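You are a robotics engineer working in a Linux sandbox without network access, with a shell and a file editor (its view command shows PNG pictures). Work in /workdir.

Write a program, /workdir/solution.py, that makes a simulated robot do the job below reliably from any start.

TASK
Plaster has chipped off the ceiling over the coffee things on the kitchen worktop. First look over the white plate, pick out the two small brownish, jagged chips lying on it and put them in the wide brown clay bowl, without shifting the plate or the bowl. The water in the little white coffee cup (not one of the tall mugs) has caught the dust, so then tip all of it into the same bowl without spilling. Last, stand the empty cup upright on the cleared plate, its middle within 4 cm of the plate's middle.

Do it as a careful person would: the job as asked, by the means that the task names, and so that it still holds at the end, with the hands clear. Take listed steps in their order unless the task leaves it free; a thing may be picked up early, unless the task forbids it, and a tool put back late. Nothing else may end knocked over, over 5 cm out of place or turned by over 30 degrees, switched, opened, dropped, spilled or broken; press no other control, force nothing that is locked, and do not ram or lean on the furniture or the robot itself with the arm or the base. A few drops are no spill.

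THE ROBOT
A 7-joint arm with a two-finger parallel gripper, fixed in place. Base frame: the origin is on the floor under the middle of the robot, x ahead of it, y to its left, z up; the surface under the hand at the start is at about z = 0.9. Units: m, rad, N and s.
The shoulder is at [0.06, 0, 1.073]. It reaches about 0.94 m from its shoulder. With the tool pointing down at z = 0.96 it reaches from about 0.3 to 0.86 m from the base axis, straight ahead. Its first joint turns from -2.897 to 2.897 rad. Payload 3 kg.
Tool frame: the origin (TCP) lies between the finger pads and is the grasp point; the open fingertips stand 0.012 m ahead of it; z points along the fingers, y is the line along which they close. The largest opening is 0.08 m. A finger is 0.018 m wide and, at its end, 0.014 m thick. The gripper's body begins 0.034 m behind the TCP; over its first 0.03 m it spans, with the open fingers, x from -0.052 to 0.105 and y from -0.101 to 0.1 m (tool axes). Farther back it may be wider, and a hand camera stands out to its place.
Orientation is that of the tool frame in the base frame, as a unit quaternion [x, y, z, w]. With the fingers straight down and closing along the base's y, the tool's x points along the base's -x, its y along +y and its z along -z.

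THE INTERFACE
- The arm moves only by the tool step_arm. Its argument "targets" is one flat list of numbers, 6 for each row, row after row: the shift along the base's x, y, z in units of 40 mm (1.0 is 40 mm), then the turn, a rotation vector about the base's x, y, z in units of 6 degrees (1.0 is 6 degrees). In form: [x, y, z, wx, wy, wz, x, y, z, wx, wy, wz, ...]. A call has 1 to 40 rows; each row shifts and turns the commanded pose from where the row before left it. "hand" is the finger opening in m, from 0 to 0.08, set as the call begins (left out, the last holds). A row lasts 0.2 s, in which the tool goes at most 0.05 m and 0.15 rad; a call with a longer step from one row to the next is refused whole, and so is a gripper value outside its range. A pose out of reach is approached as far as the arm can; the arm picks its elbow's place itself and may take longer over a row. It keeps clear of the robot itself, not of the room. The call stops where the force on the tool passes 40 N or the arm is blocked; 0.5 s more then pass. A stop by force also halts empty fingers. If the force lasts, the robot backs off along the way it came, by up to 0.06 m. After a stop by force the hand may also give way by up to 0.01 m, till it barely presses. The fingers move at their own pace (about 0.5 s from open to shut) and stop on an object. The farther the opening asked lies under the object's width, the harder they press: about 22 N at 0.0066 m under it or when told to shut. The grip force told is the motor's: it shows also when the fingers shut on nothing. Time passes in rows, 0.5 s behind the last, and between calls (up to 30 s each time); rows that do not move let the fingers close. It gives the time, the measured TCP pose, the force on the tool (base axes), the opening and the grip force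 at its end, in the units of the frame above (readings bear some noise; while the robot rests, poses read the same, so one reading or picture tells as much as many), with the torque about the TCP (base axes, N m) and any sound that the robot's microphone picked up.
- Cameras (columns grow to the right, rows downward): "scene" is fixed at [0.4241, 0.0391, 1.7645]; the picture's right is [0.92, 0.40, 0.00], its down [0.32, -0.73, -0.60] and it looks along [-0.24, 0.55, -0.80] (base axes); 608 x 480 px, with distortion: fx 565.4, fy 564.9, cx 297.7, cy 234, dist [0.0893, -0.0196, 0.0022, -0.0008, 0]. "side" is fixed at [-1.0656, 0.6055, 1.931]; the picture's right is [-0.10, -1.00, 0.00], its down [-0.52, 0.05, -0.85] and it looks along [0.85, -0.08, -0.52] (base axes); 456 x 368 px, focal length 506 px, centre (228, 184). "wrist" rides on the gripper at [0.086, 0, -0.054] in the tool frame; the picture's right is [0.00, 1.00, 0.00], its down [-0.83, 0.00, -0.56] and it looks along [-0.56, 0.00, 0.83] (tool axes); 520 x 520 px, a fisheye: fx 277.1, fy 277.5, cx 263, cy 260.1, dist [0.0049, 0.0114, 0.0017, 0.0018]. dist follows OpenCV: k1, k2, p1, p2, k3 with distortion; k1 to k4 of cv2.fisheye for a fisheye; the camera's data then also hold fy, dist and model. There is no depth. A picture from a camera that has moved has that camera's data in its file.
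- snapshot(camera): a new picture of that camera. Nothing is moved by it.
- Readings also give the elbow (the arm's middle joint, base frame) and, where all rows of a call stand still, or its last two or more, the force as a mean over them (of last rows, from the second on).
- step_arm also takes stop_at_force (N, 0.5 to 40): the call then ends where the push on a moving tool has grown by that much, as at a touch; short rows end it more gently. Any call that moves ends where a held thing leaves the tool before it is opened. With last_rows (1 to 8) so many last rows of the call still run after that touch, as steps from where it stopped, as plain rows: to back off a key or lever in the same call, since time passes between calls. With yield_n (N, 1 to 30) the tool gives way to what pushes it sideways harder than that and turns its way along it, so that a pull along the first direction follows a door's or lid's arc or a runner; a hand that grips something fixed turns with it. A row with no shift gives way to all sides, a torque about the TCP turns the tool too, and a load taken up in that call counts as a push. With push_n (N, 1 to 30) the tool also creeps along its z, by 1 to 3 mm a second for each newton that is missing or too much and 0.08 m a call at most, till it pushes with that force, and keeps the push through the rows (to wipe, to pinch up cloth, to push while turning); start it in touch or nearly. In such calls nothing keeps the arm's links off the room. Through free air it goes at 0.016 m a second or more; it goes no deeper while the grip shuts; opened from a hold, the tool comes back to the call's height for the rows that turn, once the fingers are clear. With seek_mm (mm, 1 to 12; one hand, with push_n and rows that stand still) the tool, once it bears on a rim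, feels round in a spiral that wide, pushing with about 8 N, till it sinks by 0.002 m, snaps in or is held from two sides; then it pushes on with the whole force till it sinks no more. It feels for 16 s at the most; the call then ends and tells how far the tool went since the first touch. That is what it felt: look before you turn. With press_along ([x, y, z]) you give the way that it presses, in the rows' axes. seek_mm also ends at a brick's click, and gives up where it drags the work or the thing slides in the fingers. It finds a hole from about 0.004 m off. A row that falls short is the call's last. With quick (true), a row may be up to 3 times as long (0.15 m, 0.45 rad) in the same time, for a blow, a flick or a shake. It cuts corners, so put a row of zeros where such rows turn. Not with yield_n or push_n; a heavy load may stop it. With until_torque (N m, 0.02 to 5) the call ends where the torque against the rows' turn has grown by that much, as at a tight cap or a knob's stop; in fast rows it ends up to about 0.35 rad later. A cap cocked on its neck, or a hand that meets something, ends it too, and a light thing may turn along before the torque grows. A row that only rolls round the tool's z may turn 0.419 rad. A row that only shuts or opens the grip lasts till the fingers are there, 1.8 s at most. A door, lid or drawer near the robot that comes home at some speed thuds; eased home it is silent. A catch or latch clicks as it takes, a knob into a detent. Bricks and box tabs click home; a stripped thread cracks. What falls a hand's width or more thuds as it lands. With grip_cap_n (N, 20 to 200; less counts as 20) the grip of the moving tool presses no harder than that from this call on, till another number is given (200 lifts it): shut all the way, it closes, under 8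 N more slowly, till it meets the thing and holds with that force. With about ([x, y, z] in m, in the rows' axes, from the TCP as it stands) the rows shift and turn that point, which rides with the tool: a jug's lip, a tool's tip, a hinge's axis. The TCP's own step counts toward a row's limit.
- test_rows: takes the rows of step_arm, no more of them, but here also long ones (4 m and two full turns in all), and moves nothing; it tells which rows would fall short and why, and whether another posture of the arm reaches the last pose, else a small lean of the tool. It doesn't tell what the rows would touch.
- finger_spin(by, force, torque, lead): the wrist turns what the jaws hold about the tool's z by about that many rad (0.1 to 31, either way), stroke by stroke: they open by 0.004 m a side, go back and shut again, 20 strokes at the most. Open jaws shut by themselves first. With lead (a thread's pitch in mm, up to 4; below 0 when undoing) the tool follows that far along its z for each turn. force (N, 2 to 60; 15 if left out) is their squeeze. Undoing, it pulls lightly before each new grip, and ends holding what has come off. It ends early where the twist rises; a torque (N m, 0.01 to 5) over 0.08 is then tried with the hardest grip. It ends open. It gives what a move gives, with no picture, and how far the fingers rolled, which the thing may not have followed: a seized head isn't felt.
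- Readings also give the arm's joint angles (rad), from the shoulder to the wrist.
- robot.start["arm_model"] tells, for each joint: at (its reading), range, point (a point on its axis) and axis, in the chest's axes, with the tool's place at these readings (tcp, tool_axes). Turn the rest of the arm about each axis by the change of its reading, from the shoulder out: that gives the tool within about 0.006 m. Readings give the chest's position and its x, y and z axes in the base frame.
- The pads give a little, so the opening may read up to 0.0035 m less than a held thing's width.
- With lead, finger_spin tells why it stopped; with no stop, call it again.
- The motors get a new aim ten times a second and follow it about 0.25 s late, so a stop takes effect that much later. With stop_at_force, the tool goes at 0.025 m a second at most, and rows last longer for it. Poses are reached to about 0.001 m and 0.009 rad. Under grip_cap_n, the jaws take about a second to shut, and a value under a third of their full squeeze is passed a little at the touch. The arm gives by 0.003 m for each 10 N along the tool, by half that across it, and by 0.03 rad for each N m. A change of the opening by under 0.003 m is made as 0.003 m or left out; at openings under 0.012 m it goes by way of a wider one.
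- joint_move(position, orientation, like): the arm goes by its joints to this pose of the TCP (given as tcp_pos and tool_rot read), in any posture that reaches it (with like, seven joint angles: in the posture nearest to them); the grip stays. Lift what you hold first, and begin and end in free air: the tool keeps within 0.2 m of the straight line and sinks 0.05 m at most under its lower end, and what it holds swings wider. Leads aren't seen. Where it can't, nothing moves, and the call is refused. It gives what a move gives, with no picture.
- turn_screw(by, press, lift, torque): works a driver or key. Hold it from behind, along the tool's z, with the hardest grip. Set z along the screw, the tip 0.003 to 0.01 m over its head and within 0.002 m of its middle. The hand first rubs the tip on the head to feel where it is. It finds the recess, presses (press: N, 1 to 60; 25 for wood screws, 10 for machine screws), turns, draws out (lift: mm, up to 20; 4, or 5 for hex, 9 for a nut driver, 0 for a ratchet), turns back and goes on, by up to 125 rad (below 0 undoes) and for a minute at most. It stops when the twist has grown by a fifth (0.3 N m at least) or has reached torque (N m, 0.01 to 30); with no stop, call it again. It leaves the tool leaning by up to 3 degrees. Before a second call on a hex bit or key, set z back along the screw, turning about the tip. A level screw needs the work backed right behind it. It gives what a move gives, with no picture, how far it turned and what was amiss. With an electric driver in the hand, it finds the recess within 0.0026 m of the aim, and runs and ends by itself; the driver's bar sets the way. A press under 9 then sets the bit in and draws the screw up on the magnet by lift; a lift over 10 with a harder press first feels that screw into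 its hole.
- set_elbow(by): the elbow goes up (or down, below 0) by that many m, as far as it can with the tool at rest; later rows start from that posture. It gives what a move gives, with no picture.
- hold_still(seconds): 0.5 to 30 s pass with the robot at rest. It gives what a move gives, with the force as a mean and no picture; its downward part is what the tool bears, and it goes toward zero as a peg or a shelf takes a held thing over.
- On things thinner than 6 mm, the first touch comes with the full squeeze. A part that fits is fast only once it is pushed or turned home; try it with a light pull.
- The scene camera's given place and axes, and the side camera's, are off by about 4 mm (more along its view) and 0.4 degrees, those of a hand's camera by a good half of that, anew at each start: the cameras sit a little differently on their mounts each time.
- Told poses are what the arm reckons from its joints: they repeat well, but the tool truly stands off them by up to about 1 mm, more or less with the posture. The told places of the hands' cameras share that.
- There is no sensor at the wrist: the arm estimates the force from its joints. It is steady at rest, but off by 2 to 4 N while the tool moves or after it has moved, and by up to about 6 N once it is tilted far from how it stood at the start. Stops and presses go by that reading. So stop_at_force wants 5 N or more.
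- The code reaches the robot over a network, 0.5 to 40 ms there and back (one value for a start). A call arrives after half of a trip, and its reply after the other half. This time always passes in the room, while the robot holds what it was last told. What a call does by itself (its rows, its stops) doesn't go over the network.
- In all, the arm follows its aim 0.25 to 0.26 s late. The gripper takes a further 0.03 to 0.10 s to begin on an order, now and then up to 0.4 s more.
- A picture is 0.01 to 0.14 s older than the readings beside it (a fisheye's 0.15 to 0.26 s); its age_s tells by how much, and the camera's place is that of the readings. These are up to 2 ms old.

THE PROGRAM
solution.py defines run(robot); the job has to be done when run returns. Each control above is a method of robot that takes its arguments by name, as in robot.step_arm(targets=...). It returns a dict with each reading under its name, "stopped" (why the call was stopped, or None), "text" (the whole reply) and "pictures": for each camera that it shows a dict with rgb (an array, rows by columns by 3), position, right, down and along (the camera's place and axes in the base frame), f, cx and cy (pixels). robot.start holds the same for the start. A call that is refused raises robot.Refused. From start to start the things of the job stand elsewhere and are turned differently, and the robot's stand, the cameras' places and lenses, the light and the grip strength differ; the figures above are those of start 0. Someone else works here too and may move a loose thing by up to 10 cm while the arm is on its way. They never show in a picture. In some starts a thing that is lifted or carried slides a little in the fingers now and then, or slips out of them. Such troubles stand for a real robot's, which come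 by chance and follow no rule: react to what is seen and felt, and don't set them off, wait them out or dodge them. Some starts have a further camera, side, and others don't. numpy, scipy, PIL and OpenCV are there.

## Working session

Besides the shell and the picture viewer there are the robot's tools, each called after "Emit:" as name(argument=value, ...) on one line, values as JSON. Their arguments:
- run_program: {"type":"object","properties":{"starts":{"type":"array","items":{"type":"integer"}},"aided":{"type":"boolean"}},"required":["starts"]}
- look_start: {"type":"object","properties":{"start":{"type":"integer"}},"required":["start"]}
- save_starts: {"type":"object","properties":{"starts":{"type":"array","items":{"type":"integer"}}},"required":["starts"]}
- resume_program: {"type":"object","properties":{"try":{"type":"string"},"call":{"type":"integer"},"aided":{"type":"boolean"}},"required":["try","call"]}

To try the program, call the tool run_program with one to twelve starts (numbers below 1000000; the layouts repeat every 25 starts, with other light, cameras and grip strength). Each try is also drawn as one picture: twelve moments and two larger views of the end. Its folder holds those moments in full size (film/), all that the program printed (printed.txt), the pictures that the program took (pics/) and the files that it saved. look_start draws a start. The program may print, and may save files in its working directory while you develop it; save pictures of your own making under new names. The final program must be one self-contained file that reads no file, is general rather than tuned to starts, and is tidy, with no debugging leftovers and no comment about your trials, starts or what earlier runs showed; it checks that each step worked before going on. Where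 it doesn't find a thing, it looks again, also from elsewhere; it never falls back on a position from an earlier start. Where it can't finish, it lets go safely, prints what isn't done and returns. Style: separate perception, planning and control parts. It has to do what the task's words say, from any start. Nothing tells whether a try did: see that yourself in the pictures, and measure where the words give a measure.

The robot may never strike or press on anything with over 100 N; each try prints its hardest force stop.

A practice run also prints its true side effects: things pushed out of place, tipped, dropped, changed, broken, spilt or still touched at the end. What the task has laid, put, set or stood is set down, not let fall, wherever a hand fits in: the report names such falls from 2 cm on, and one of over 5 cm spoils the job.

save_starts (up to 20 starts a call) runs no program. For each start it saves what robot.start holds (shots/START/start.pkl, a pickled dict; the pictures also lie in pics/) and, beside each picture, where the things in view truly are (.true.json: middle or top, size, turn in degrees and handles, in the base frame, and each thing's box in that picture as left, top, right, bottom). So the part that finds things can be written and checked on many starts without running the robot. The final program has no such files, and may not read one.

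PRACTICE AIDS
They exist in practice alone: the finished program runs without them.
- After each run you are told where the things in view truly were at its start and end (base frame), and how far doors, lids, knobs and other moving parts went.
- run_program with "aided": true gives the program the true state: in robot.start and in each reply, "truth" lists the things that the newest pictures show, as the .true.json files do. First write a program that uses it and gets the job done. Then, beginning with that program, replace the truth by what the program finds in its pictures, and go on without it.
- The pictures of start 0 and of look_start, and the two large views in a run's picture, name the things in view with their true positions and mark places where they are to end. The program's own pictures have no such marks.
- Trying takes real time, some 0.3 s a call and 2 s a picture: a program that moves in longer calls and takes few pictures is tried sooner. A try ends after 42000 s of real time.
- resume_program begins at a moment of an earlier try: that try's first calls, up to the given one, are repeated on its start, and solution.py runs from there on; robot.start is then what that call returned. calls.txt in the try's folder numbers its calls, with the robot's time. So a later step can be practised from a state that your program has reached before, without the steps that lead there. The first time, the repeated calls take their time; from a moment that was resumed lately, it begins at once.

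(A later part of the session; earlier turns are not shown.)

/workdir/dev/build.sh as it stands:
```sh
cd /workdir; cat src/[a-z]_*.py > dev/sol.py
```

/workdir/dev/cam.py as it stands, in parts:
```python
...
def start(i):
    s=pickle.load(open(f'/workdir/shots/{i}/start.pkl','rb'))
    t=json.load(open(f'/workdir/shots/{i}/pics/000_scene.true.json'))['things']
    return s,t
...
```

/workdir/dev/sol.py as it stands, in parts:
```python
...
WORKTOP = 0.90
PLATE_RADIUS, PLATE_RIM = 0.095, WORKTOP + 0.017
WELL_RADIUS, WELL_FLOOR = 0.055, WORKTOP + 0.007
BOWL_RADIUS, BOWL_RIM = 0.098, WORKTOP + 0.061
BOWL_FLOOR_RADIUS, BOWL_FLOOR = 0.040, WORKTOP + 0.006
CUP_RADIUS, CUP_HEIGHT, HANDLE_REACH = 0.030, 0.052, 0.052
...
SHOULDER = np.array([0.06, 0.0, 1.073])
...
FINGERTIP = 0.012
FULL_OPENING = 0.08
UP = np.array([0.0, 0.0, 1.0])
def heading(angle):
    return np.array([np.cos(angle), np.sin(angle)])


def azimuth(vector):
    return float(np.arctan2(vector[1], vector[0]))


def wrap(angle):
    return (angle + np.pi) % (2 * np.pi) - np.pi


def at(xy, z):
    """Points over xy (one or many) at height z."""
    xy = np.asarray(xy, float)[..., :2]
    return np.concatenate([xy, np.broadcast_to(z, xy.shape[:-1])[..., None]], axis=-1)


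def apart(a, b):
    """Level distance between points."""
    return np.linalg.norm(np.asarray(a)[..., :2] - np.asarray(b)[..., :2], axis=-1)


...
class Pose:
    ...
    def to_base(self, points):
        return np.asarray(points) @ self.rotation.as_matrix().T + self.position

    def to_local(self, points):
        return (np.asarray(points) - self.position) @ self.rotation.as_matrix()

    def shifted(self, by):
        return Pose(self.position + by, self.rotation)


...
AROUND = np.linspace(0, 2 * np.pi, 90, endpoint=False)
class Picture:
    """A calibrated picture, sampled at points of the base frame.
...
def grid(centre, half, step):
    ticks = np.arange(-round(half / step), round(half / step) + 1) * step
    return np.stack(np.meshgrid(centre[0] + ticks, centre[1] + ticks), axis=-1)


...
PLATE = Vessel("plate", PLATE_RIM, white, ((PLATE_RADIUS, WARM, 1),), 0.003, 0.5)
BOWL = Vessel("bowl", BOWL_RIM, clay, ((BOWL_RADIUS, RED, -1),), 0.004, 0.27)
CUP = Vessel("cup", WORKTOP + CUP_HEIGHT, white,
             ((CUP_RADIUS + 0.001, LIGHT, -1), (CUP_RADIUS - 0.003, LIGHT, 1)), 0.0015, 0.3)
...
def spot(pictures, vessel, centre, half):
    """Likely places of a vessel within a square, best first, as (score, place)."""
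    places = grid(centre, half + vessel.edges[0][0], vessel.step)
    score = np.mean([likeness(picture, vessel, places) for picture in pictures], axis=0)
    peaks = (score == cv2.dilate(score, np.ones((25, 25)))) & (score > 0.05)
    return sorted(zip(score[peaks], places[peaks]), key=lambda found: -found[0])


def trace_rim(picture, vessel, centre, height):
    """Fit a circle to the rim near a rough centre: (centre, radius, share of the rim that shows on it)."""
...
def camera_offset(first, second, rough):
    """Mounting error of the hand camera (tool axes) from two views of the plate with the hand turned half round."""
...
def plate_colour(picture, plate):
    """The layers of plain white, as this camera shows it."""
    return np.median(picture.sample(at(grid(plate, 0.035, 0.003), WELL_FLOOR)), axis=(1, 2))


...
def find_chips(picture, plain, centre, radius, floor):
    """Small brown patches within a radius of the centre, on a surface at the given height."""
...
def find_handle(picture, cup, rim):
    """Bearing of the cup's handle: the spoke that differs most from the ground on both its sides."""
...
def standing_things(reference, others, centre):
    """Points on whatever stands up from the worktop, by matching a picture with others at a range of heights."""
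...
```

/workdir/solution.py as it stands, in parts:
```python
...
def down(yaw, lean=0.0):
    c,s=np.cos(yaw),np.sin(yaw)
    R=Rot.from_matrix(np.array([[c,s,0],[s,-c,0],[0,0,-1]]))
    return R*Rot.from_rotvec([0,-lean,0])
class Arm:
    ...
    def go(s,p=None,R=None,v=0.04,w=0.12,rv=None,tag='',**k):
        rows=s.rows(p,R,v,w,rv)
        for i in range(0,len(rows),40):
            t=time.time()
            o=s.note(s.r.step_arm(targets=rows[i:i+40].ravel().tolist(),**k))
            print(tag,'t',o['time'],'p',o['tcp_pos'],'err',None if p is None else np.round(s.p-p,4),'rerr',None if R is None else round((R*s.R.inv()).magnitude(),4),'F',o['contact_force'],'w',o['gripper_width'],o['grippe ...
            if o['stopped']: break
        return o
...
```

View /workdir/v/a.png

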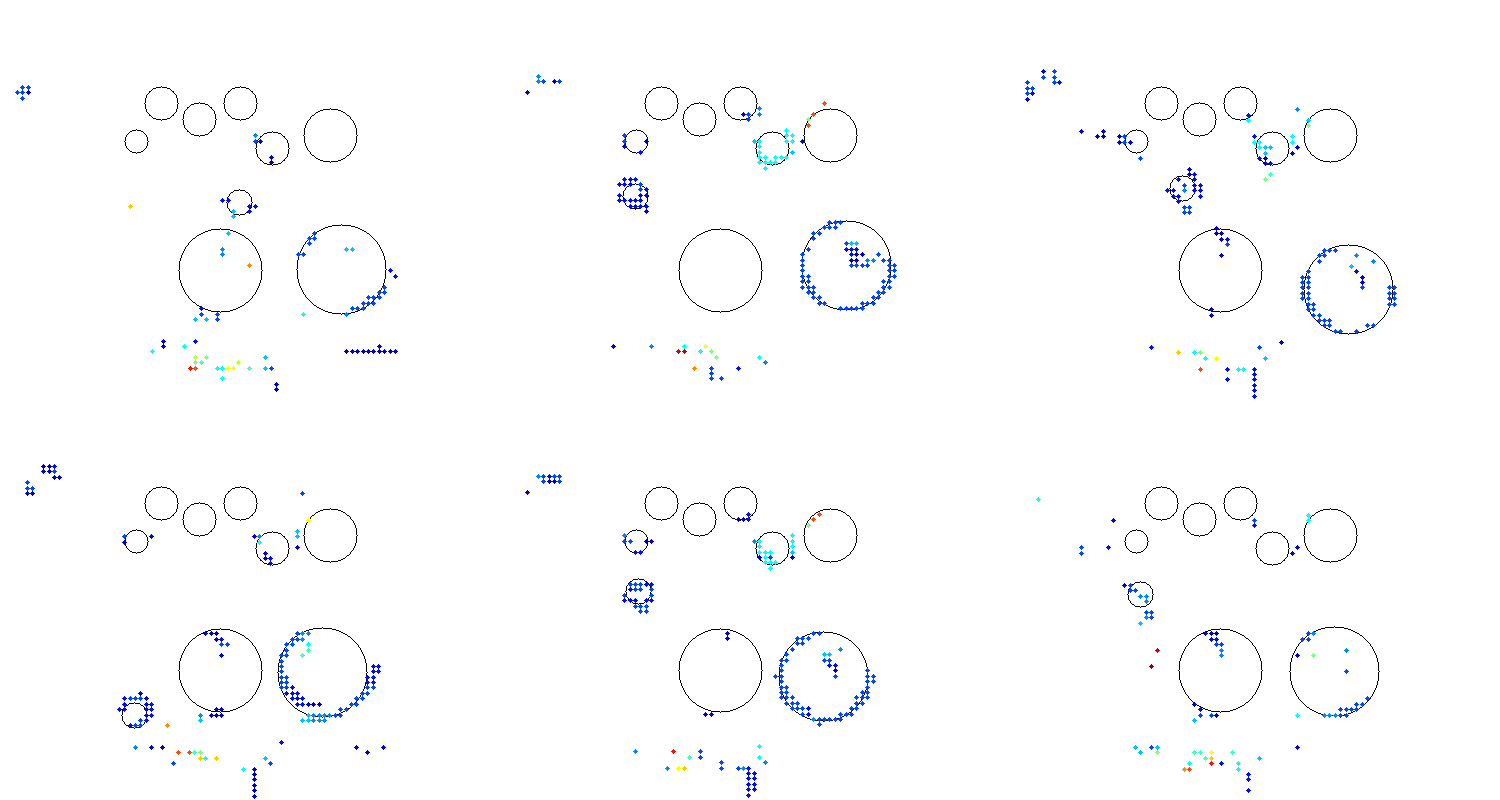

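```bash
cd /workdir; cat > src/c_planning.py <<'E'

# ------------------------------------------------------------------ planning

TRAVEL = WORKTOP + 0.13             # tool height at which the hand passes over cups, mugs and the bowl
GRIP_DEPTH = 0.013                  # of the finger pads under the cup's rim
TWISTS = np.radians(np.arange(80, 371, 5))      # hand yaws the last joint allows, counted from the arm's bearing
TILTS = np.radians(np.arange(0, 121, 5))
HAND_BOXES = np.array([
    [[-0.032, -0.102, -0.100], [0.032, 0.102, -0.034]],
    [[0.060, -0.016, -0.075], [0.105, 0.016, -0.040]],
    [[-0.052, -0.016, -0.064], [-0.030, 0.016, -0.034]],
    [[-0.046, -0.050, -0.160], [0.046, 0.050, -0.100]],
    [[-0.055, -0.090, -0.290], [0.055, 0.090, -0.160]],
])


def bearing(position):
    return azimuth(np.asarray(position)[:2] - SHOULDER[:2])


def hand_pose(position, yaw, lean=0.0):
    """Fingers down with the camera side toward yaw; a positive lean lowers the camera side."""
    return Pose(np.asarray(position, float), Rotation.from_euler("ZXY", [yaw, np.pi, -lean]))


def yaw_and_lean(pose):
    """The angles of a hand pose, the yaw unwound into the range of the last joint."""
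    x, y, z = pose.rotation.as_matrix().T
    seam = bearing(pose.position) + np.pi / 4
    return seam + (azimuth(y) + np.pi / 2 - seam) % (2 * np.pi), np.arctan2(-x[2], -z[2])


def straight_path(start, goal, stride, turn):
    """Poses from start to goal that begin and end gently, no farther apart than stride (m) and turn (rad)."""
    a, b = (np.r_[pose.position, yaw_and_lean(pose)] for pose in (start, goal))
    count = int(np.ceil(1.5 * max(np.linalg.norm((b - a)[:3]) / stride, np.linalg.norm((b - a)[3:]) / turn, 0.5)))
    shares = np.arange(1, count + 1) / count
    return [hand_pose(point[:3], *point[3:]) for point in a + np.outer(shares ** 2 * (3 - 2 * shares), b - a)]


def in_reach(pose):
    """Whether the wrist, 0.207 m behind the tool and 0.088 m beside its axis, is within the arm's span."""
    x, y, z = pose.to_local(SHOULDER)
    return np.hypot(np.hypot(x, y) - 0.088, z + 0.207) < 0.703


def clearance(pose, obstacles):
    """Least distance from the hand and wrist (not the fingers) to the obstacle points and the worktop."""
    middle, half = HAND_BOXES.mean(axis=1), np.ptp(HAND_BOXES, axis=1) / 2
    lowest = pose.to_base(middle)[:, 2] - half @ abs(pose.rotation.as_matrix()[2])
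    gaps = abs(pose.to_local(obstacles)[:, None] - middle) - half
    distance = np.linalg.norm(np.maximum(gaps, 0), axis=2) + np.minimum(gaps.max(axis=2), 0)
    return min(distance.min(initial=1.0), lowest.min() - WORKTOP - 0.02)


def crowding(pose, obstacles, wanted=0.02):
    """Cost of a pose for coming closer to things than wanted."""
    gap = clearance(pose, obstacles)
    return 10 * max(0.0, 1 - gap / wanted) + 30 * (gap < 0.001)


def circle(centre, radius, z):
    return at(centre + radius * heading(AROUND).T, z)


class Layout:
    """Where things were last seen."""

    def __init__(self):
        self.place = {}
        self.handle = None
        self.others = np.empty((0, 3))

    def add_others(self, points):
        """Keep the points that belong to none of the job's vessels, as columns down to the worktop."""
        for name, radius in (("plate", PLATE_RADIUS), ("bowl", BOWL_RADIUS), ("cup", HANDLE_REACH)):
            points = points[apart(points, self.place[name]) > radius + 0.02]
        columns = np.concatenate([points - UP * drop for drop in np.arange(0, 0.2, 0.024)])
        self.others = np.unique(columns[columns[:, 2] > WORKTOP + 0.02].round(3), axis=0)

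    def obstacles(self, without=()):
        shapes = {"plate": (PLATE_RADIUS, PLATE_RIM), "bowl": (BOWL_RADIUS + 0.002, BOWL_RIM), "cup": (CUP_RADIUS, CUP.rim)}
        points = [circle(place, *shapes[name]) for name, place in self.place.items() if name not in without]
        if "cup" in self.place and "cup" not in without:
            points.append(circle(self.place["cup"], HANDLE_REACH - 0.005, CUP.rim - 0.004))
        return np.concatenate([self.others, *points])


def cheapest(options):
    """Poses from (cost, pose) pairs, the cheapest first."""
    return [pose for _, pose in sorted(options, key=lambda option: option[0])]


def turning(start, goal):
    return abs(yaw_and_lean(goal)[0] - yaw_and_lean(start)[0])


def plan_over(target, z, now, obstacles, ahead=0.0, lean=0.0):
    """Poses over a target that lies so far ahead of the tool on the camera side, best first."""
    options = []
    for twist in TWISTS:
        yaw = bearing(target) + twist
        pose = hand_pose(at(target - ahead * heading(yaw), z), yaw, lean)
        allowed = TWISTS[0] - 0.05 <= yaw - bearing(pose.position) <= TWISTS[-1] + 0.05
        if allowed and in_reach(pose) and in_reach(Pose(at(pose.position, max(z, TRAVEL)), pose.rotation)):
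            options.append((crowding(pose, obstacles, 0.03) + turning(now, pose), pose))
    return cheapest(options)


def plan_survey(centre):
    """Viewpoints in a cross on the robot's side of the centre, looking outward; the middle one is last."""
    out = bearing(centre)
    middle = at(centre - 0.09 * heading(out), WORKTOP + 0.32)
    side, rise = at(0.07 * heading(out + np.pi / 2), 0.0), at(0.03 * heading(out), 0.04)
    return [hand_pose(middle + shift, out + np.pi, np.radians(25)) for shift in (side, rise, -side, -rise, 0)]


def plan_plate_views(plate):
    """Two looks at the plate with the hand turned half round between them."""
    yaws = bearing(plate) + np.radians([270, 90])
    return [hand_pose(at(plate - 0.03 * heading(yaw), TRAVEL + 0.01), yaw) for yaw in yaws]


def plan_chip_grasps(chip, floor, now, layout):
    """(pose, opening) pairs that close across the chip's narrow side with both fingers on level ground."""
    obstacles, plate = layout.obstacles(), layout.place["plate"]
    options = []
    for yaw in bearing(chip.centre) + TWISTS:
        across = heading(yaw - np.pi / 2)
        spread = (chip.outline - chip.centre) @ across
        centre = chip.centre + across * (spread.max() + spread.min()) / 2
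        pose, opening = hand_pose(at(centre, floor + FINGERTIP), yaw), np.ptp(spread) + 0.012
        corners = pose.to_base([(x, y * (opening / 2 + 0.014), 0) for x, y in product((-0.009, 0.009), (-1, 1))])
        uneven = max(0.0, apart(corners, plate).max() - WELL_RADIUS) if apart(centre, plate) < PLATE_RADIUS else 0.0
        if in_reach(Pose(at(centre, TRAVEL), pose.rotation)):
            cost = 1000 * opening + 400 * uneven + crowding(pose, obstacles, 0.012) + 0.3 * turning(now, pose)
            options.append((cost, (pose, opening)))
    return cheapest(options)


def free_spot(bowl, chips):
    """A place near the bowl's middle that is clear of the chips lying there."""
    spots = bowl + grid((0, 0), 0.018, 0.006).reshape(-1, 2)
    room = np.min([apart(spots, chip.centre) for chip in chips] + [np.full(len(spots), 0.026)], axis=0)
    return spots[np.argmax(room - 0.3 * apart(spots, bowl))]


def plan_cup_grasps(now, layout):
    """Grasps across the cup from above, the handle clear of the fingers and of the lip that will pour."""
    cup, obstacles = layout.place["cup"], layout.obstacles(without=("cup",))
    options = []
    for yaw, lean in product(bearing(cup) + TWISTS, (18, 12, 6, 0)):
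        off = np.degrees(abs(wrap(layout.handle - yaw)))
        pose = hand_pose(at(cup, CUP.rim - GRIP_DEPTH), yaw, np.radians(lean))
        if (off < 52 or 128 < off < 150) and in_reach(pose) and in_reach(Pose(at(cup, TRAVEL), pose.rotation)):
            cost = crowding(pose, obstacles, 0.03) + (off / 50) ** 2 + (18 - lean) / 4 + 0.1 * turning(now, pose)
            options.append((cost, pose))
    return cheapest(options)


def pouring_pose(lip, yaw, lean, tilt):
    """The hand's pose with the cup, gripped at that lean, tipped away from the camera side about its lip."""
    lip_in_tool = hand_pose(np.zeros(3), 0.0, lean).to_local([-CUP_RADIUS, 0, GRIP_DEPTH])
    pose = hand_pose(lip, yaw, lean - tilt)
    return pose.shifted(-pose.rotation.apply(lip_in_tool))


def plan_pours(lean, layout):
    """Pouring paths, one pose for each of TILTS, with the lip as low over the bowl as the hand allows."""
    bowl = layout.place["bowl"]
    rim, others = circle(bowl, BOWL_RADIUS + 0.002, BOWL_RIM), layout.obstacles(without=("cup", "bowl"))
    options = []
    for twist in np.radians([90, 80, 100, 115, 130, 260, 275, 290, 305]):
        yaw = bearing(bowl) + twist
        lip = bowl + 0.015 * heading(yaw) - 0.01 * heading(bearing(bowl))
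        path = []
        for tilt in TILTS:
            pose = pouring_pose(at(lip, BOWL_RIM + 0.04 * max(0.0, 1 - tilt / 0.7)), yaw, lean, tilt)
            while clearance(pose, rim) < 0.011:
                pose = pose.shifted(0.002 * UP)
            path.append(pose)
        if all(in_reach(pose) for pose in path):
            cost = max(crowding(pose, others, 0.03) for pose in path[::3]) + abs(twist - np.pi / 2)
            options.append((cost, path))
    return cheapest(options)

E
cat > src/d_control.py <<'E'

# ------------------------------------------------------------------- control

class Trouble(Exception):
    """A step can't be done."""


class Slipped(Trouble):
    """The held thing has left the fingers."""


class Arm:
    """Moves the hand, and keeps the newest readings."""

    def __init__(self, robot):
        self.robot = robot
        self.reading = robot.start
        self.least_opening = None       # while something is held: the opening under which it is gone
        self.camera_offset = np.zeros(3)

    @property
    def pose(self):
        return Pose(np.array(self.reading["tcp_pos"], float), Rotation.from_quat(self.reading["tool_rot"]))

    @property
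    def opening(self):
        return self.reading["gripper_width"]

    def _rows(self, poses):
        return [float(value) for a, b in zip([self.pose, *poses], poses) for value in (
            *(b.position - a.position) / 0.04, *(b.rotation * a.rotation.inv()).as_rotvec() / np.radians(6))]

    def can_follow(self, poses):
        return "fall short" not in self.robot.test_rows(targets=self._rows(poses))["text"]

    def follow(self, poses, **options):
        """One row for each pose; tells whether they all ran."""
        for first in range(0, len(poses), 40):
            self.reading = self.robot.step_arm(targets=self._rows(poses[first:first + 40]), **options)
            log('  rows', len(poses), self.reading['tcp_pos'], 'err', np.round((self.pose.position - poses[min(first + 40, len(poses)) - 1].position) * 1000, 1), 'F', self.reading['contact_force'], 'w', self.opening, 'q', self.reading['joint angles'], 'el', self.reading['elbow'], self.reading['stopped'] or '')
            if self.least_opening is not None and self.opening < self.least_opening:
                self.least_opening = None
                raise Slipped("it slipped out of the fingers")
            if self.reading["stopped"]:
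                return False
        return True

    def is_at(self, goal):
        return (np.linalg.norm(self.pose.position - goal.position) < 0.004
                and (goal.rotation * self.pose.rotation.inv()).magnitude() < 0.04)

    def move(self, goal, gently=False, **options):
        """A straight move that ends at rest, so that a picture taken next matches the readings."""
        stride, turn = (0.022, 0.11) if gently else (0.045, 0.13)
        for _ in range(3):
            self.follow(straight_path(self.pose, goal, stride, turn) + [goal] * 2, **options)
            if self.is_at(goal):
                return
        raise Trouble("the arm doesn't get where it has to go")

    def rise(self, z=TRAVEL, **options):
        if self.pose.position[2] < z - 0.005:
            self.move(hand_pose(at(self.pose.position, z), *yaw_and_lean(self.pose)), **options)

    def travel(self, goal, gently=False, **options):
        """Straight up out of the crockery first, then across."""
        self.rise(gently=gently)
        self.move(goal, gently, **options)

    def lower(self, goal, creep=0.0):
        """Slowly down to the goal, its last stretch creeping; tells whether a touch ended it sooner."""
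        for _ in range(4):
            drop = self.pose.position[2] - goal.position[2]
            heights = np.r_[np.arange(drop - 0.005, creep, -0.005), np.arange(min(creep, drop), 0, -0.001), 0]
            before = self.reading["contact_force"][2]
            if self.follow([goal.shifted(UP * height) for height in heights], stop_at_force=5):
                return False
            if self.pose.position[2] - goal.position[2] < creep or self.reading["contact_force"][2] - before > 3:
                break
        return True

    def grip(self, least_opening):
        """Shut the fingers; tells whether they hold something at least that wide."""
        self.follow([self.pose] * 6, hand=0.0, grip_cap_n=20 if least_opening < 0.01 else 200)
        self.least_opening = least_opening if self.opening > least_opening else None
        return self.least_opening is not None

    def open(self, opening):
        self.least_opening = None
        self.follow([self.pose] * 3, hand=opening)

    def picture(self, camera="wrist"):
        data = self.robot.snapshot(camera=camera)["pictures"][camera]
        return Picture(data, self.pose, self.opening, self.camera_offset) if camera == "wrist" else Picture(data)

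E
cat > src/e_job.py <<'E'

# ------------------------------------------------------------------- the job

CHIPS = 2


class Job:
    def __init__(self, robot):
        self.arm = Arm(robot)
        self.layout = Layout()
        self.fixed_cameras = [name for name in robot.start["pictures"] if name != "wrist"]
        self.plain = None
        self.lean = 0.0

    # Looking

    def lookouts(self):
        """Pictures from ever more places: the fixed cameras, then the hand camera from high up."""
        for camera in self.fixed_cameras:
            yield self.arm.picture(camera)
        yield self.arm.picture()
        first = bearing(self.layout.place.get("plate", self.arm.pose.position))
        for turn in (0, -0.5, -1.0, 0.5):
            place = SHOULDER[:2] + 0.42 * heading(first + turn)
            self.arm.travel(hand_pose(at(place, WORKTOP + 0.33), first + turn + np.pi, 0.1), gently=True)
            yield self.arm.picture()

    def search(self, vessel):
        """Note the rough place of a vessel, anywhere in reach."""
        for picture in self.lookouts():
            for score, place in spot([picture], vessel, SHOULDER, 0.85):
                if score > vessel.least_score and 0.3 < apart(place, SHOULDER) < 0.9:
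                    log('search', vessel.name, score, place)
                    self.layout.place[vessel.name] = place
                    return place
        raise Trouble(f"the {vessel.name} is nowhere to be seen")

    def sight(self, picture, vessel):
        """Measure a vessel near its last place in a close picture; tells whether it shows there."""
        for score, rough in spot([picture], vessel, self.layout.place[vessel.name], 0.12)[:1]:
            centre, radius, share = trace_rim(picture, vessel, rough, vessel.rim)
            log('sight', vessel.name, round(score, 2), centre, round(radius, 4), round(share, 2))
            if score > 0.7 * vessel.least_score and share > 0.5 and abs(radius / vessel.edges[0][0] - 1) < 0.08:
                self.layout.place[vessel.name] = centre
                return True
        return False

    def look_at(self, vessel, ahead, **options):
        """Bring the hand over a vessel until a picture shows it there; gives that picture."""
        for _ in range(5):
            aim = self.layout.place[vessel.name]
            lean = self.lean if self.arm.least_opening else 0.0
            poses = plan_over(aim, TRAVEL, self.arm.pose, self.layout.obstacles(without=("cup",)), ahead, lean)
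            if not poses:
                raise Trouble(f"the {vessel.name} is out of reach")
            self.arm.travel(poses[0], **options)
            picture = self.arm.picture()
            if not self.sight(picture, vessel):
                self.search(vessel)
            elif apart(aim, self.layout.place[vessel.name]) < 0.025:
                return picture
        raise Trouble(f"the {vessel.name} doesn't show from close by")

    def survey(self):
        """Find the vessels, map what else stands around, and calibrate the hand camera on the plate."""
        views = []
        for pose in plan_survey(self.search(PLATE)):
            self.arm.move(pose)
            views.append(self.arm.picture())
        for vessel in (PLATE, BOWL, CUP):
            self.search(vessel)
        for _ in range(3):
            pair = []
            for pose in plan_plate_views(self.layout.place["plate"]):
                self.arm.move(pose)
                pair.append(self.arm.picture())
            offset = camera_offset(*pair, self.layout.place["plate"]) if self.sight(pair[1], PLATE) else None
            if offset is not None:
                break
            self.search(PLATE)
        else:
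            raise Trouble("the plate doesn't show from close by")
        log('offset', offset)
        self.arm.camera_offset = offset
        self.plain = plate_colour(pair[1], self.layout.place["plate"])
        self.layout.add_others(standing_things(views[-1], views[:-1], self.layout.place["plate"]))

    # The chips

    def chips_on_plate(self):
        picture = self.look_at(PLATE, 0.03)
        self.sight(picture, BOWL)
        return find_chips(picture, self.plain, self.layout.place["plate"], PLATE_RADIUS, WELL_FLOOR)

    def chips_in_bowl(self):
        picture = self.look_at(BOWL, 0.015)
        return find_chips(picture, self.plain, self.layout.place["bowl"], 0.07, BOWL_FLOOR)

    def pick_chip(self, chip, floor, attempt):
        """Pinch a chip with the fingertips on the surface it lies on; tells whether it is held."""
        grasps = plan_chip_grasps(chip, floor, self.arm.pose, self.layout)
        if not grasps:
            raise Trouble("a chip lies out of reach")
        grasp, opening = grasps[min(3 * attempt, len(grasps) - 1)]
        log('chip', chip.centre, 'twist', np.degrees(yaw_and_lean(grasp)[0] - bearing(chip.centre)), 'open', opening, 'gap', clearance(grasp, self.layout.obstacles()))
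        self.arm.travel(Pose(at(grasp.position, TRAVEL), grasp.rotation), hand=opening)
        self.arm.move(grasp.shifted(0.05 * UP))
        again = find_chips(self.arm.picture(), self.plain, chip.centre, 0.006, floor)
        log('again', [c.centre for c in again])
        if not again:
            return False
        self.arm.lower(grasp.shifted(-0.003 * UP), creep=0.009)
        if self.arm.pose.position[2] > grasp.position[2] + 0.012 or not self.arm.grip(0.002):
            self.arm.open(opening)
            return False
        self.arm.rise(gently=True)
        return True

    def lay_chip(self):
        """Lower the held chip into the bowl until the palm is just clear of the rim, and let go."""
        lying = self.chips_in_bowl()
        place = free_spot(self.layout.place["bowl"], lying)
        goal = plan_over(place, BOWL_RIM - 0.029, self.arm.pose, self.layout.obstacles(without=("bowl",)))[0]
        self.arm.move(Pose(at(place, TRAVEL), goal.rotation))
        self.arm.move(goal.shifted(0.03 * UP), gently=True)
        self.arm.lower(goal)
        self.arm.open(0.03)

    def clear_plate(self):
        misses = 0
        for _ in range(10):
            chips = self.chips_on_plate()
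            log('on plate', [c.centre for c in chips])
            if not chips:
                break
            try:
                if self.pick_chip(chips[0], WELL_FLOOR, misses):
                    self.lay_chip()
                    misses = 0
                else:
                    misses += 1
            except Slipped:
                log('slipped')
        found = self.chips_in_bowl()
        log('in bowl', [c.centre for c in found])

    # The cup

    def pick_cup(self):
        for attempt in range(5):
            picture = self.look_at(CUP, 0.05, hand=FULL_OPENING)
            cup = self.layout.place["cup"]
            self.layout.handle, margin = find_handle(picture, cup, CUP.rim)
            grasp = plan_cup_grasps(self.arm.pose, self.layout)[0]
            log('handle', np.degrees(self.layout.handle), margin, 'grasp', np.degrees(yaw_and_lean(grasp)), 'twist', np.degrees(yaw_and_lean(grasp)[0] - bearing(cup)), 'gap', clearance(grasp, self.layout.obstacles(without=('cup',))))
            self.arm.travel(Pose(at(cup, TRAVEL), grasp.rotation))
            if not self.sight(self.arm.picture(), CUP) or apart(cup, self.layout.place["cup"]) > 0.006:
                continue
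            if self.arm.lower(grasp):
                continue
            self.arm.picture()
            if self.arm.grip(0.05):
                self.lean = yaw_and_lean(grasp)[1]
                self.arm.picture()
                self.arm.rise(gently=True)
                self.arm.picture()
                return
            self.arm.open(FULL_OPENING)
        raise Trouble("the cup can't be gripped")

    def pour(self):
        plate, bowl = self.layout.place["plate"], self.layout.place["bowl"]
        paths = plan_pours(self.lean, self.layout)
        yaw = yaw_and_lean(paths[0][0])[0]
        self.arm.move(hand_pose(at(plate, TRAVEL), bearing(plate) + np.clip(yaw - bearing(bowl), np.pi / 2, 2 * np.pi), self.lean), gently=True)
        self.arm.move(Pose(at(paths[0][0].position, TRAVEL), paths[0][0].rotation), gently=True)
        self.sight(self.arm.picture(), BOWL)
        for path in plan_pours(self.lean, self.layout):
            ok = self.arm.can_follow(path)
            log('pour twist', np.degrees(yaw_and_lean(path[0])[0] - bearing(bowl)), ok, [round(p.position[2], 3) for p in path[::3]], min(clearance(p, self.layout.obstacles(without=('cup', 'bowl'))) for p in path))
            if ok:
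                break
        else:
            raise Trouble("the arm can't tip the cup over the bowl")
        self.arm.move(Pose(at(path[0].position, TRAVEL), path[0].rotation), gently=True)
        self.arm.move(path[0], gently=True)
        slow = [pose for a, b in zip(path, path[1:]) for pose in straight_path(a, b, 1, 0.034)]
        self.arm.follow(slow[:32]); self.arm.picture(); self.arm.picture('scene')
        self.arm.follow(slow[32:72]); self.arm.picture(); self.arm.picture('scene')
        self.arm.follow(slow[72:] + [path[-1]] * 15); self.arm.picture(); self.arm.picture('scene')
        self.arm.follow(path[::-1]); self.arm.picture()
        self.arm.rise(gently=True)

    def stand_cup(self):
        self.look_at(PLATE, 0.04)
        goal = plan_over(self.layout.place["plate"], WELL_FLOOR + CUP_HEIGHT - GRIP_DEPTH, self.arm.pose,
                         self.layout.obstacles(without=("cup",)), lean=self.lean)[0]
        self.arm.move(Pose(at(goal.position, TRAVEL), goal.rotation))
        self.arm.move(goal.shifted(0.035 * UP), gently=True)
        self.arm.lower(goal.shifted(-0.006 * UP), creep=0.012)
        self.arm.open(FULL_OPENING)
        self.arm.rise(gently=True)
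        self.layout.place["cup"] = self.layout.place["plate"]
        self.look_at(PLATE, 0.06)
        self.look_at(BOWL, 0.015)


def run(robot):
    job = Job(robot)
    try:
        job.survey()
        job.clear_plate()
        job.pick_cup()
        job.pour()
        job.stand_cup()
    except Trouble as trouble:
        print("Not done:", trouble)
E
cat > src/f_debug.py <<'E'


def log(*values):
    with open("log.txt", "a") as file, np.printoptions(precision=4, suppress=True, linewidth=250):
        print(*values, file=file)
E
sh dev/build.sh; python3 - <<'E'
import sys; sys.path.insert(0,'/workdir/dev')
import sol as S, numpy as np, base
for y,l in ((0.3,0.2),(2.5,-1.8),(4,0.1)):
    p=S.hand_pose([0.3,0.5,1],y,l); print((p.rotation*base.down(y,l).inv()).magnitude(), S.yaw_and_lean(p))
L=S.Layout(); L.place={'plate':np.array([.21,.53]),'bowl':np.array([.48,.53]),'cup':np.array([.25,.67])}
import time;t=time.time()
for path in S.plan_pours(np.radians(18),L)[:2]: print(np.degrees(S.yaw_and_lean(path[0])),[round(p.position[2],3) for p in path])
print(time.time()-t)
E
cp dev/sol.py solution.py
```

```text
1.1661177783315177e-16 (6.583185307179586, np.float64(0.19999999999999998))
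1.1443916996305594e-16 (2.5, np.float64(-1.8000000000000003))
1.3075190514841884e-16 (4.0, np.float64(0.1))
[141.6048355  18.       ] [np.float64(0.988), np.float64(0.986), np.float64(0.983), np.float64(0.981), np.float64(0.979), np.float64(0.977), np.float64(0.975), np.float64(0.973), np.float64(0.97), np.float64(0.973), np.float64(0.976), np.float64(0.978), np.float64(0.98), np.float64(0.983), np.float64(0.985), np.float64(0.987), np.float64(0.988), np.float64(0.99), np.float64(0.993), np.float64(0.996), np.float64(1.005), np.float64(1.013), np.float64(1.024), np.float64(1.034), np.float64(1.045)]
[131.6048355  18.       ] [np.float64(0.988), np.float64(0.986), np.float64(0.983), np.float64(0.981), np.float64(0.979), np.float64(0.977), np.float64(0.975), np.float64(0.973), np.float64(0.97), np.float64(0.973), np.float64(0.976), np.float64(0.978), np.float64(0.98), np.float64(0.983), np.float64(0.985), np.float64(0.987), np.float64(0.988), np.float64(0.99), np.float64(0.993), np.float64(0.996), np.float64(1.005), np.float64(1.013), np.float64(1.024), np.float64(1.034), np.float64(1.045)]
0.07742834091186523
```

Emit:
run_program(starts=[200,216])

```text
start 200: the program ran to its end; ended at 302 s after 173 calls; force stops 3, the hardest at 113 N; side effects: none; picture: runs/008_start200/film.png
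truly, at the start (base frame, m): plaster flake middle [0.179, 0.511, 0.91], turned 0.0 degrees; clay bowl middle [0.481, 0.532, 0.931], turned 97.0 degrees; plaster flake middle [0.24, 0.55, 0.91], turned 1.0 degrees; coffee cup middle [0.254, 0.681, 0.926], turned 84.0 degrees; side plate middle [0.21, 0.53, 0.908], turned 0.0 degrees; cleaning cloth middle [-0.14, 0.579, 0.905], its own corners [[-0.184, 0.525, 0.903], [-0.179, 0.523, 0.905], [-0.177, 0.524, 0.906], [-0.182, 0.527, 0.909]], 27% lying open
truly, at the end (base frame, m): clay bowl middle [0.481, 0.532, 0.931], turned 97.0 degrees; plaster flake middle [0.26, 0.543, 0.91], turned 100.0 degrees; coffee cup middle [0.206, 0.535, 0.934], turned 153.0 degrees; side plate middle [0.214, 0.531, 0.908], turned 4.0 degrees; storage crock middle [0.455, 0.83, 0.985], turned 0.0 degrees; mug middle [0.346, 0.808, 0.947], turned 10.0 degrees; jug lid middle [0.63, 0.86, 1.043], turned 0.0 degrees; patterned jug middle [0.615, 0.855, 0.962], turned -160.0 degrees
truly, parts that move: programme dial turns from 0 (shut) to 300 (open) degrees: 0 at the start, 0 to 0 on the way, 0 at the end; spin speed dial turns from 0 (shut) to 120 (open) degrees: 60 at the start, 60 to 60 on the way, 60 at the end; oven timer dial turns from 0 (shut) to 270 (open) degrees: -0 at the start, -0 to -0 on the way, -0 at the end; half load button slides from 0 (shut) to 4 (open) mm: -0 at the start, -0 to -0 on the way, -0 at the end; washer start button slides from 0 (shut) to 4 (open) mm: -0 at the start, -0 to -0 on the way, -0 at the end

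start 216: the program crashed; ended at 75 s after 43 calls; force stops 0; side effects: flake is still touched; picture: runs/008_start216/film.png
truly, at the start (base frame, m): plaster flake middle [0.179, 0.561, 0.91], turned 0.0 degrees; clay bowl middle [0.454, 0.657, 0.931], turned 167.0 degrees; plaster flake middle [0.24, 0.6, 0.91], turned 1.0 degrees; coffee cup middle [0.048, 0.573, 0.926], turned 17.0 degrees; side plate middle [0.21, 0.58, 0.908], turned 0.0 degrees; cleaning cloth middle [-0.14, 0.629, 0.905], its own corners [[-0.184, 0.575, 0.903], [-0.179, 0.573, 0.905], [-0.177, 0.574, 0.906], [-0.182, 0.577, 0.909]], 27% lying open
truly, at the end (base frame, m): plaster flake middle [0.454, 0.659, 0.908], turned -24.0 degrees; clay bowl middle [0.454, 0.657, 0.931], turned 167.0 degrees; plaster flake middle [0.461, 0.657, 1.02], turned -8.0 degrees; coffee cup middle [0.048, 0.573, 0.926], turned 17.0 degrees; side plate middle [0.21, 0.583, 0.908], turned 0.0 degrees; crock lid middle [0.455, 0.88, 1.086], turned 0.0 degrees; storage crock middle [0.455, 0.88, 0.985], turned 0.0 degrees; mug middle [0.346, 0.858, 0.947], turned 10.0 degrees; jug lid middle [0.63, 0.91, 1.043], turned 0.0 degrees; patterned jug middle [0.615, 0.905, 0.962], turned -160.0 degrees; mug middle [0.275, 0.949, 0.947], turned -20.0 degrees; oven timer dial middle [0.456, 0.33, 0.785], turned to -0.0 degrees (shut 0.0, open 270.0); mug middle [0.175, 0.931, 0.947], turned 80.0 degrees
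truly, parts that move: oven timer dial turns from 0 (shut) to 270 (open) degrees: -0 at the start, -0 to -0 on the way, -0 at the end
Traceback (most recent call last):
  File "solution.py", line 799, in run
    job.clear_plate()
    ~~~~~~~~~~~~~~~^^
  File "solution.py", line 725, in clear_plate
    self.lay_chip()
    ~~~~~~~~~~~~~^^
  File "solution.py", line 710, in lay_chip
    goal = plan_over(place, BOWL_RIM - 0.029, self.arm.pose, self.layout.obstacles(without=("bowl",)))[0]
           ~~~~~~~~~~~~~~~~~~~~~~~~~~~~~~~~~~~~~~~~~~~~~~~~~~~~~~~~~~~~~~~~~~~~~~~~~~~~~~~~~~~~~~~~~~~^^^
IndexError: list index out of range
```

```bash
cd /workdir; cut -c1-260 runs/008_start200/log.txt | sed 's/ el \[[^]]*\]//' | head -75
```

```text
search plate 0.84926873 [0.219 0.525]
  rows 18 [0.1259, 0.4593, 1.2204] err [-0.   0.1  0.4] F [-2.2, 1.5, -0.1] w 0.08 q [1.108, -0.574, 0.283, 2.363, 0.138, 0.904, 0.044] 
  rows 5 [0.2017, 0.4674, 1.2596] err [ 0.1 -0.2 -0.4] F [-1.9, 1.6, 1.7] w 0.08 q [1.059, -0.485, 0.175, 2.211, 0.126, 0.97, -0.091] 
  rows 5 [0.26, 0.4182, 1.2199] err [ 0.1 -0.4 -0.1] F [-2.1, 1.4, -1.0] w 0.08 q [1.056, -0.55, 0.04, 2.367, 0.122, 0.901, -0.239] 
  rows 5 [0.1839, 0.4102, 1.1806] err [-0.3  0.   0.6] F [-2.3, 1.1, 1.8] w 0.08 q [1.094, -0.672, 0.159, 2.552, 0.159, 0.819, -0.117] 
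  rows 4 [0.1931, 0.4393, 1.2195] err [ 0.2  0.4 -0.5] F [-0.4, -0.3, 0.1] w 0.08 q [1.072, -0.578, 0.171, 2.382, 0.136, 0.897, -0.103] 
search plate 0.8492873 [0.219 0.525]
search bowl 0.59257674 [0.488 0.528]
search cup 0.53781855 [0.2595 0.666 ]
  rows 21 [0.1899, 0.5335, 1.0408] err [-0.4 -0.2  0.8] F [-0.5, 2.0, 0.9] w 0.08 q [1.285, 0.035, 0.049, 2.107, -0.003, 0.998, -1.517] 
  rows 39 [0.2479, 0.5166, 1.0403] err [0.2 0.3 0.3] F [-1.4, 0.8, 2.3] w 0.08 q [1.189, 0.035, 0.035, 2.108, -0.005, 0.995, 1.527] 
sight plate 0.85 [0.2102 0.5312] 0.0936 1.0
offset [ 0.0008 -0.0013 -0.0027]
  rows 3 [0.2395, 0.5225, 1.0299] err [ 0.4 -0.5 -0.1] F [-1.3, 0.4, 1.5] w 0.08 q [1.194, 0.058, 0.045, 2.107, 0.0, 0.979, 1.513] 
sight plate 0.85 [0.2099 0.5297] 0.095 1.0
sight bowl 0.08 [0.446  0.5621] 0.098 0.0
on plate [array([0.1814, 0.5081]), array([0.2435, 0.5491])]
chip [0.1814 0.5081] twist 130.0 open 0.024879434541563147 gap 0.03299999999999993
  rows 11 [0.1817, 0.5078, 1.0303] err [0.  0.3 0.3] F [0.2, 1.7, 1.5] w 0.0246 q [1.22, -0.031, 0.115, 2.217, 0.005, 0.956, 0.866] 
  rows 5 [0.1814, 0.5073, 0.9688] err [-0.3 -0.2 -0.2] F [-0.8, 1.2, 1.5] w 0.0246 q [1.21, 0.058, 0.126, 2.283, -0.009, 0.801, 0.876] 
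again [array([0.1819, 0.5083])]
  rows 18 [0.182, 0.5075, 0.9202] err [ 0.3 -0.   4.2] F [-0.7, 0.8, 3.3] w 0.0246 q [1.204, 0.15, 0.129, 2.311, -0.03, 0.682, 0.89] stopped in row 17: the force on the tool changed by as much as was asked; the commanded pose now lie
  rows 6 [0.182, 0.5074, 0.9202] err [ 0.  -0.1  0. ] F [-0.6, 1.1, 2.1] w 0.0145 q [1.204, 0.148, 0.129, 2.313, -0.03, 0.682, 0.895] 
  rows 10 [0.1815, 0.5077, 1.0298] err [-0.5  0.3 -0.2] F [-1.5, 0.7, 0.9] w 0.0145 q [1.185, -0.03, 0.15, 2.217, 0.007, 0.956, 0.871] 
  rows 13 [0.502, 0.534, 1.03] err [ 0.5 -0.6  0. ] F [-1.6, 0.2, 0.1] w 0.0145 q [0.922, 0.482, -0.052, 1.501, 0.024, 1.155, 0.412] 
sight bowl 0.5 [0.4793 0.5314] 0.0979 0.82
  rows 3 [0.4792, 0.5318, 1.0302] err [-0.1  0.4  0.2] F [-1.3, 0.8, 1.3] w 0.0145 q [0.937, 0.433, -0.042, 1.576, 0.021, 1.138, 0.429] 
  rows 7 [0.479, 0.5319, 0.9615] err [-0.3  0.5 -0.5] F [-0.5, 1.0, 3.0] w 0.0145 q [0.932, 0.496, -0.033, 1.662, 0.017, 0.983, 0.424] 
  rows 6 [0.4798, 0.5309, 0.9324] err [ 0.5 -0.5  0.4] F [-1.0, 0.0, 2.8] w 0.0145 q [0.929, 0.532, -0.03, 1.681, 0.017, 0.925, 0.422] 
  rows 3 [0.4799, 0.5309, 0.9324] err [0.1 0.  0. ] F [-0.8, 0.5, 3.1] w 0.0297 q [0.925, 0.536, -0.028, 1.674, 0.021, 0.939, 0.419] 
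  rows 6 [0.4796, 0.5306, 1.0296] err [-0.3 -0.3 -0.4] F [-1.0, 0.0, 3.2] w 0.0297 q [0.918, 0.429, -0.021, 1.583, 0.012, 1.133, 0.424] 
  rows 11 [0.2356, 0.5449, 1.0299] err [-0.5  0.5 -0.1] F [1.6, 0.9, 1.2] w 0.0297 q [1.117, 0.115, 0.147, 2.035, -0.016, 0.991, 0.764] 
sight plate 0.87 [0.2096 0.5296] 0.095 1.0
on plate [array([0.2438, 0.5487])]
chip [0.2438 0.5487] twist 150.0 open 0.024391528733554955 gap 0.011621332085695239
  rows 5 [0.2442, 0.5489, 1.0298] err [ 0.7 -0.1 -0.2] F [-0.8, 0.6, 2.6] w 0.0246 q [1.096, 0.131, 0.155, 2.014, -0.026, 0.991, 0.541] 
  rows 5 [0.2429, 0.5488, 0.9694] err [-0.6 -0.2  0.4] F [0.8, 2.4, 1.4] w 0.0246 q [1.15, 0.209, 0.101, 2.075, -0.03, 0.859, 0.546] 
again [array([0.2434, 0.5488])]
  rows 18 [0.2441, 0.5495, 0.9234] err [0.6 0.5 7.4] F [-1.9, 0.9, 2.2] w 0.0246 q [1.147, 0.286, 0.103, 2.1, -0.044, 0.757, 0.553] stopped in row 13: the force on the tool changed by as much as was asked; the commanded pose now lies
  rows 6 [0.2444, 0.55, 0.9257] err [0.3 0.5 2.3] F [-0.9, 1.2, 0.6] w 0.0 q [1.147, 0.283, 0.103, 2.1, -0.042, 0.759, 0.553] stopped in row 1: the force on the tool passed its limit at 40 N (the readings are from after the stop); the
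  rows 3 [0.2444, 0.5501, 0.9257] err [0.  0.1 0. ] F [-0.8, 1.6, 0.1] w 0.0239 q [1.147, 0.283, 0.103, 2.1, -0.042, 0.759, 0.553] 
  rows 6 [0.244, 0.5501, 1.0306] err [-0.4  0.   0.6] F [-0.9, 1.3, 1.9] w 0.0239 q [1.127, 0.134, 0.124, 2.007, -0.019, 0.998, 0.539] 
  rows 3 [0.2329, 0.5487, 1.0302] err [0.  0.1 0.2] F [0.2, 1.5, 0.3] w 0.0239 q [1.138, 0.122, 0.133, 2.026, -0.019, 0.993, 0.592] 
sight plate 0.87 [0.2097 0.5299] 0.095 1.0
sight bowl 0.14 [0.477  0.5298] 0.0943 0.48
on plate [array([0.247 , 0.5538])]
chip [0.247  0.5538] twist 170.0 open 0.020858725879989735 gap 0.013007063936263177
  rows 7 [0.2474, 0.5541, 1.03] err [0.2 0.4 0. ] F [-2.4, -1.1, 0.9] w 0.0209 q [1.1, 0.15, 0.152, 1.988, -0.03, 1.004, 0.197] 
  rows 5 [0.2477, 0.5531, 0.9692] err [ 0.5 -0.6  0.2] F [-2.0, 0.0, 2.0] w 0.0209 q [1.094, 0.227, 0.155, 2.054, -0.049, 0.864, 0.209] 
again [array([0.2472, 0.5542])]
  rows 18 [0.247, 0.5545, 0.923] err [-0.2  0.8  7. ] F [-0.7, 0.1, 4.3] w 0.0209 q [1.094, 0.304, 0.155, 2.079, -0.072, 0.764, 0.218] stopped in row 15: the force on the tool changed by as much as was asked; the commanded pose now lies
  rows 6 [0.2469, 0.5545, 0.9256] err [-0.1  0.   2.6] F [-1.2, -0.8, 7.1] w 0.0002 q [1.094, 0.298, 0.155, 2.079, -0.073, 0.768, 0.22] 
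  rows 3 [0.2469, 0.5543, 0.926] err [ 0.  -0.2  0.4] F [-0.1, 0.7, 1.3] w 0.0214 q [1.094, 0.297, 0.157, 2.079, -0.072, 0.77, 0.22] 
  rows 6 [0.2467, 0.5538, 1.0265] err [-0.2 -0.5 -3.5] F [-0.9, 1.3, 1.1] w 0.0214 q [1.072, 0.154, 0.182, 1.993, -0.03, 0.998, 0.19] 
  rows 3 [0.2256, 0.5552, 1.0307] err [ 0.5 -0.5  0.7] F [-1.8, 0.2, 1.9] w 0.0214 q [1.091, 0.136, 0.195, 2.007, -0.028, 1.004, 0.267] 
sight plate 0.87 [0.2098 0.5301] 0.095 1.0
sight bowl 0.16 [0.4762 0.532 ] 0.095 0.33
on plate [array([0.26  , 0.5433])]
chip [0.26   0.5433] twist 159.99999999999997 open 0.024329463218692254 gap 0.015189749269186079
  rows 4 [0.2593, 0.5439, 1.0298] err [-0.6  0.4 -0.2] F [-0.6, 0.4, 1.3] w 0.0244 q [1.061, 0.133, 0.164, 2.012, -0.03, 0.995, 0.375] 
  rows 5 [0.2601, 0.5434, 0.9686] err [ 0.2 -0.1 -0.4] F [-0.7, 2.3, 2.3] w 0.0244 q [1.054, 0.213, 0.168, 2.077, -0.045, 0.852, 0.379] 
again [array([0.2605, 0.5439])]
  rows 18 [0.2602, 0.5438, 0.9242] err [0.3 0.3 8.2] F [-1.6, 0.0, 2.6] w 0.0244 q [1.056, 0.286, 0.166, 2.101, -0.068, 0.756, 0.394] stopped in row 13: the force on the tool changed by as much as was asked; the commanded pose now li
  rows 6 [0.2597, 0.5435, 0.9258] err [-0.5 -0.3  1.6] F [-1.5, -0.2, 5.1] w 0.0 q [1.056, 0.286, 0.168, 2.096, -0.068, 0.771, 0.396] 
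  rows 3 [0.2596, 0.5433, 0.9258] err [-0.1 -0.2  0. ] F [-1.5, 0.8, 1.1] w 0.0239 q [1.056, 0.286, 0.168, 2.096, -0.068, 0.773, 0.394] 
  rows 6 [0.2601, 0.5434, 1.0285] err [ 0.5  0.1 -1.5] F [-1.5, 1.2, 2.4] w 0.0239 q [1.031, 0.138, 0.192, 2.011, -0.024, 0.998, 0.365] 
  rows 4 [0.2289, 0.5535, 1.0299] err [-0.5  0.7 -0.1] F [-1.9, 0.6, 0.0] w 0.0239 q [1.065, 0.136, 0.218, 2.011, -0.042, 1.002, 0.443] 
sight plate 0.87 [0.2102 0.5303] 0.0951 1.0
sight bowl 0.18 [0.4778 0.5315] 0.0956 0.43
on plate [array([0.2554, 0.5488])]
chip [0.2554 0.5488] twist 190.00000000000003 open 0.02307568714745025 gap 0.01248196684409035
  rows 9 [0.2553, 0.5485, 1.0303] err [-0.1 -0.3  0.3] F [-1.6, 1.9, 1.5] w 0.0239 q [0.997, 0.147, 0.239, 1.997, -0.037, 1.004, -0.147] 
  rows 5 [0.2557, 0.5489, 0.9685] err [ 0.3  0.1 -0.5] F [0.3, 0.5, 1.3] w 0.0239 q [0.997, 0.227, 0.241, 2.059, -0.066, 0.864, -0.126] 
again [array([0.2555, 0.5494])]
  rows 18 [0.2556, 0.5483, 0.9255] err [ 0.2 -0.5  9.5] F [-0.4, 1.2, 1.5] w 0.0239 q [1.0, 0.295, 0.236, 2.091, -0.103, 0.761, -0.108] stopped in row 12: the force on the tool changed by as much as was asked; the commanded pose now 
```

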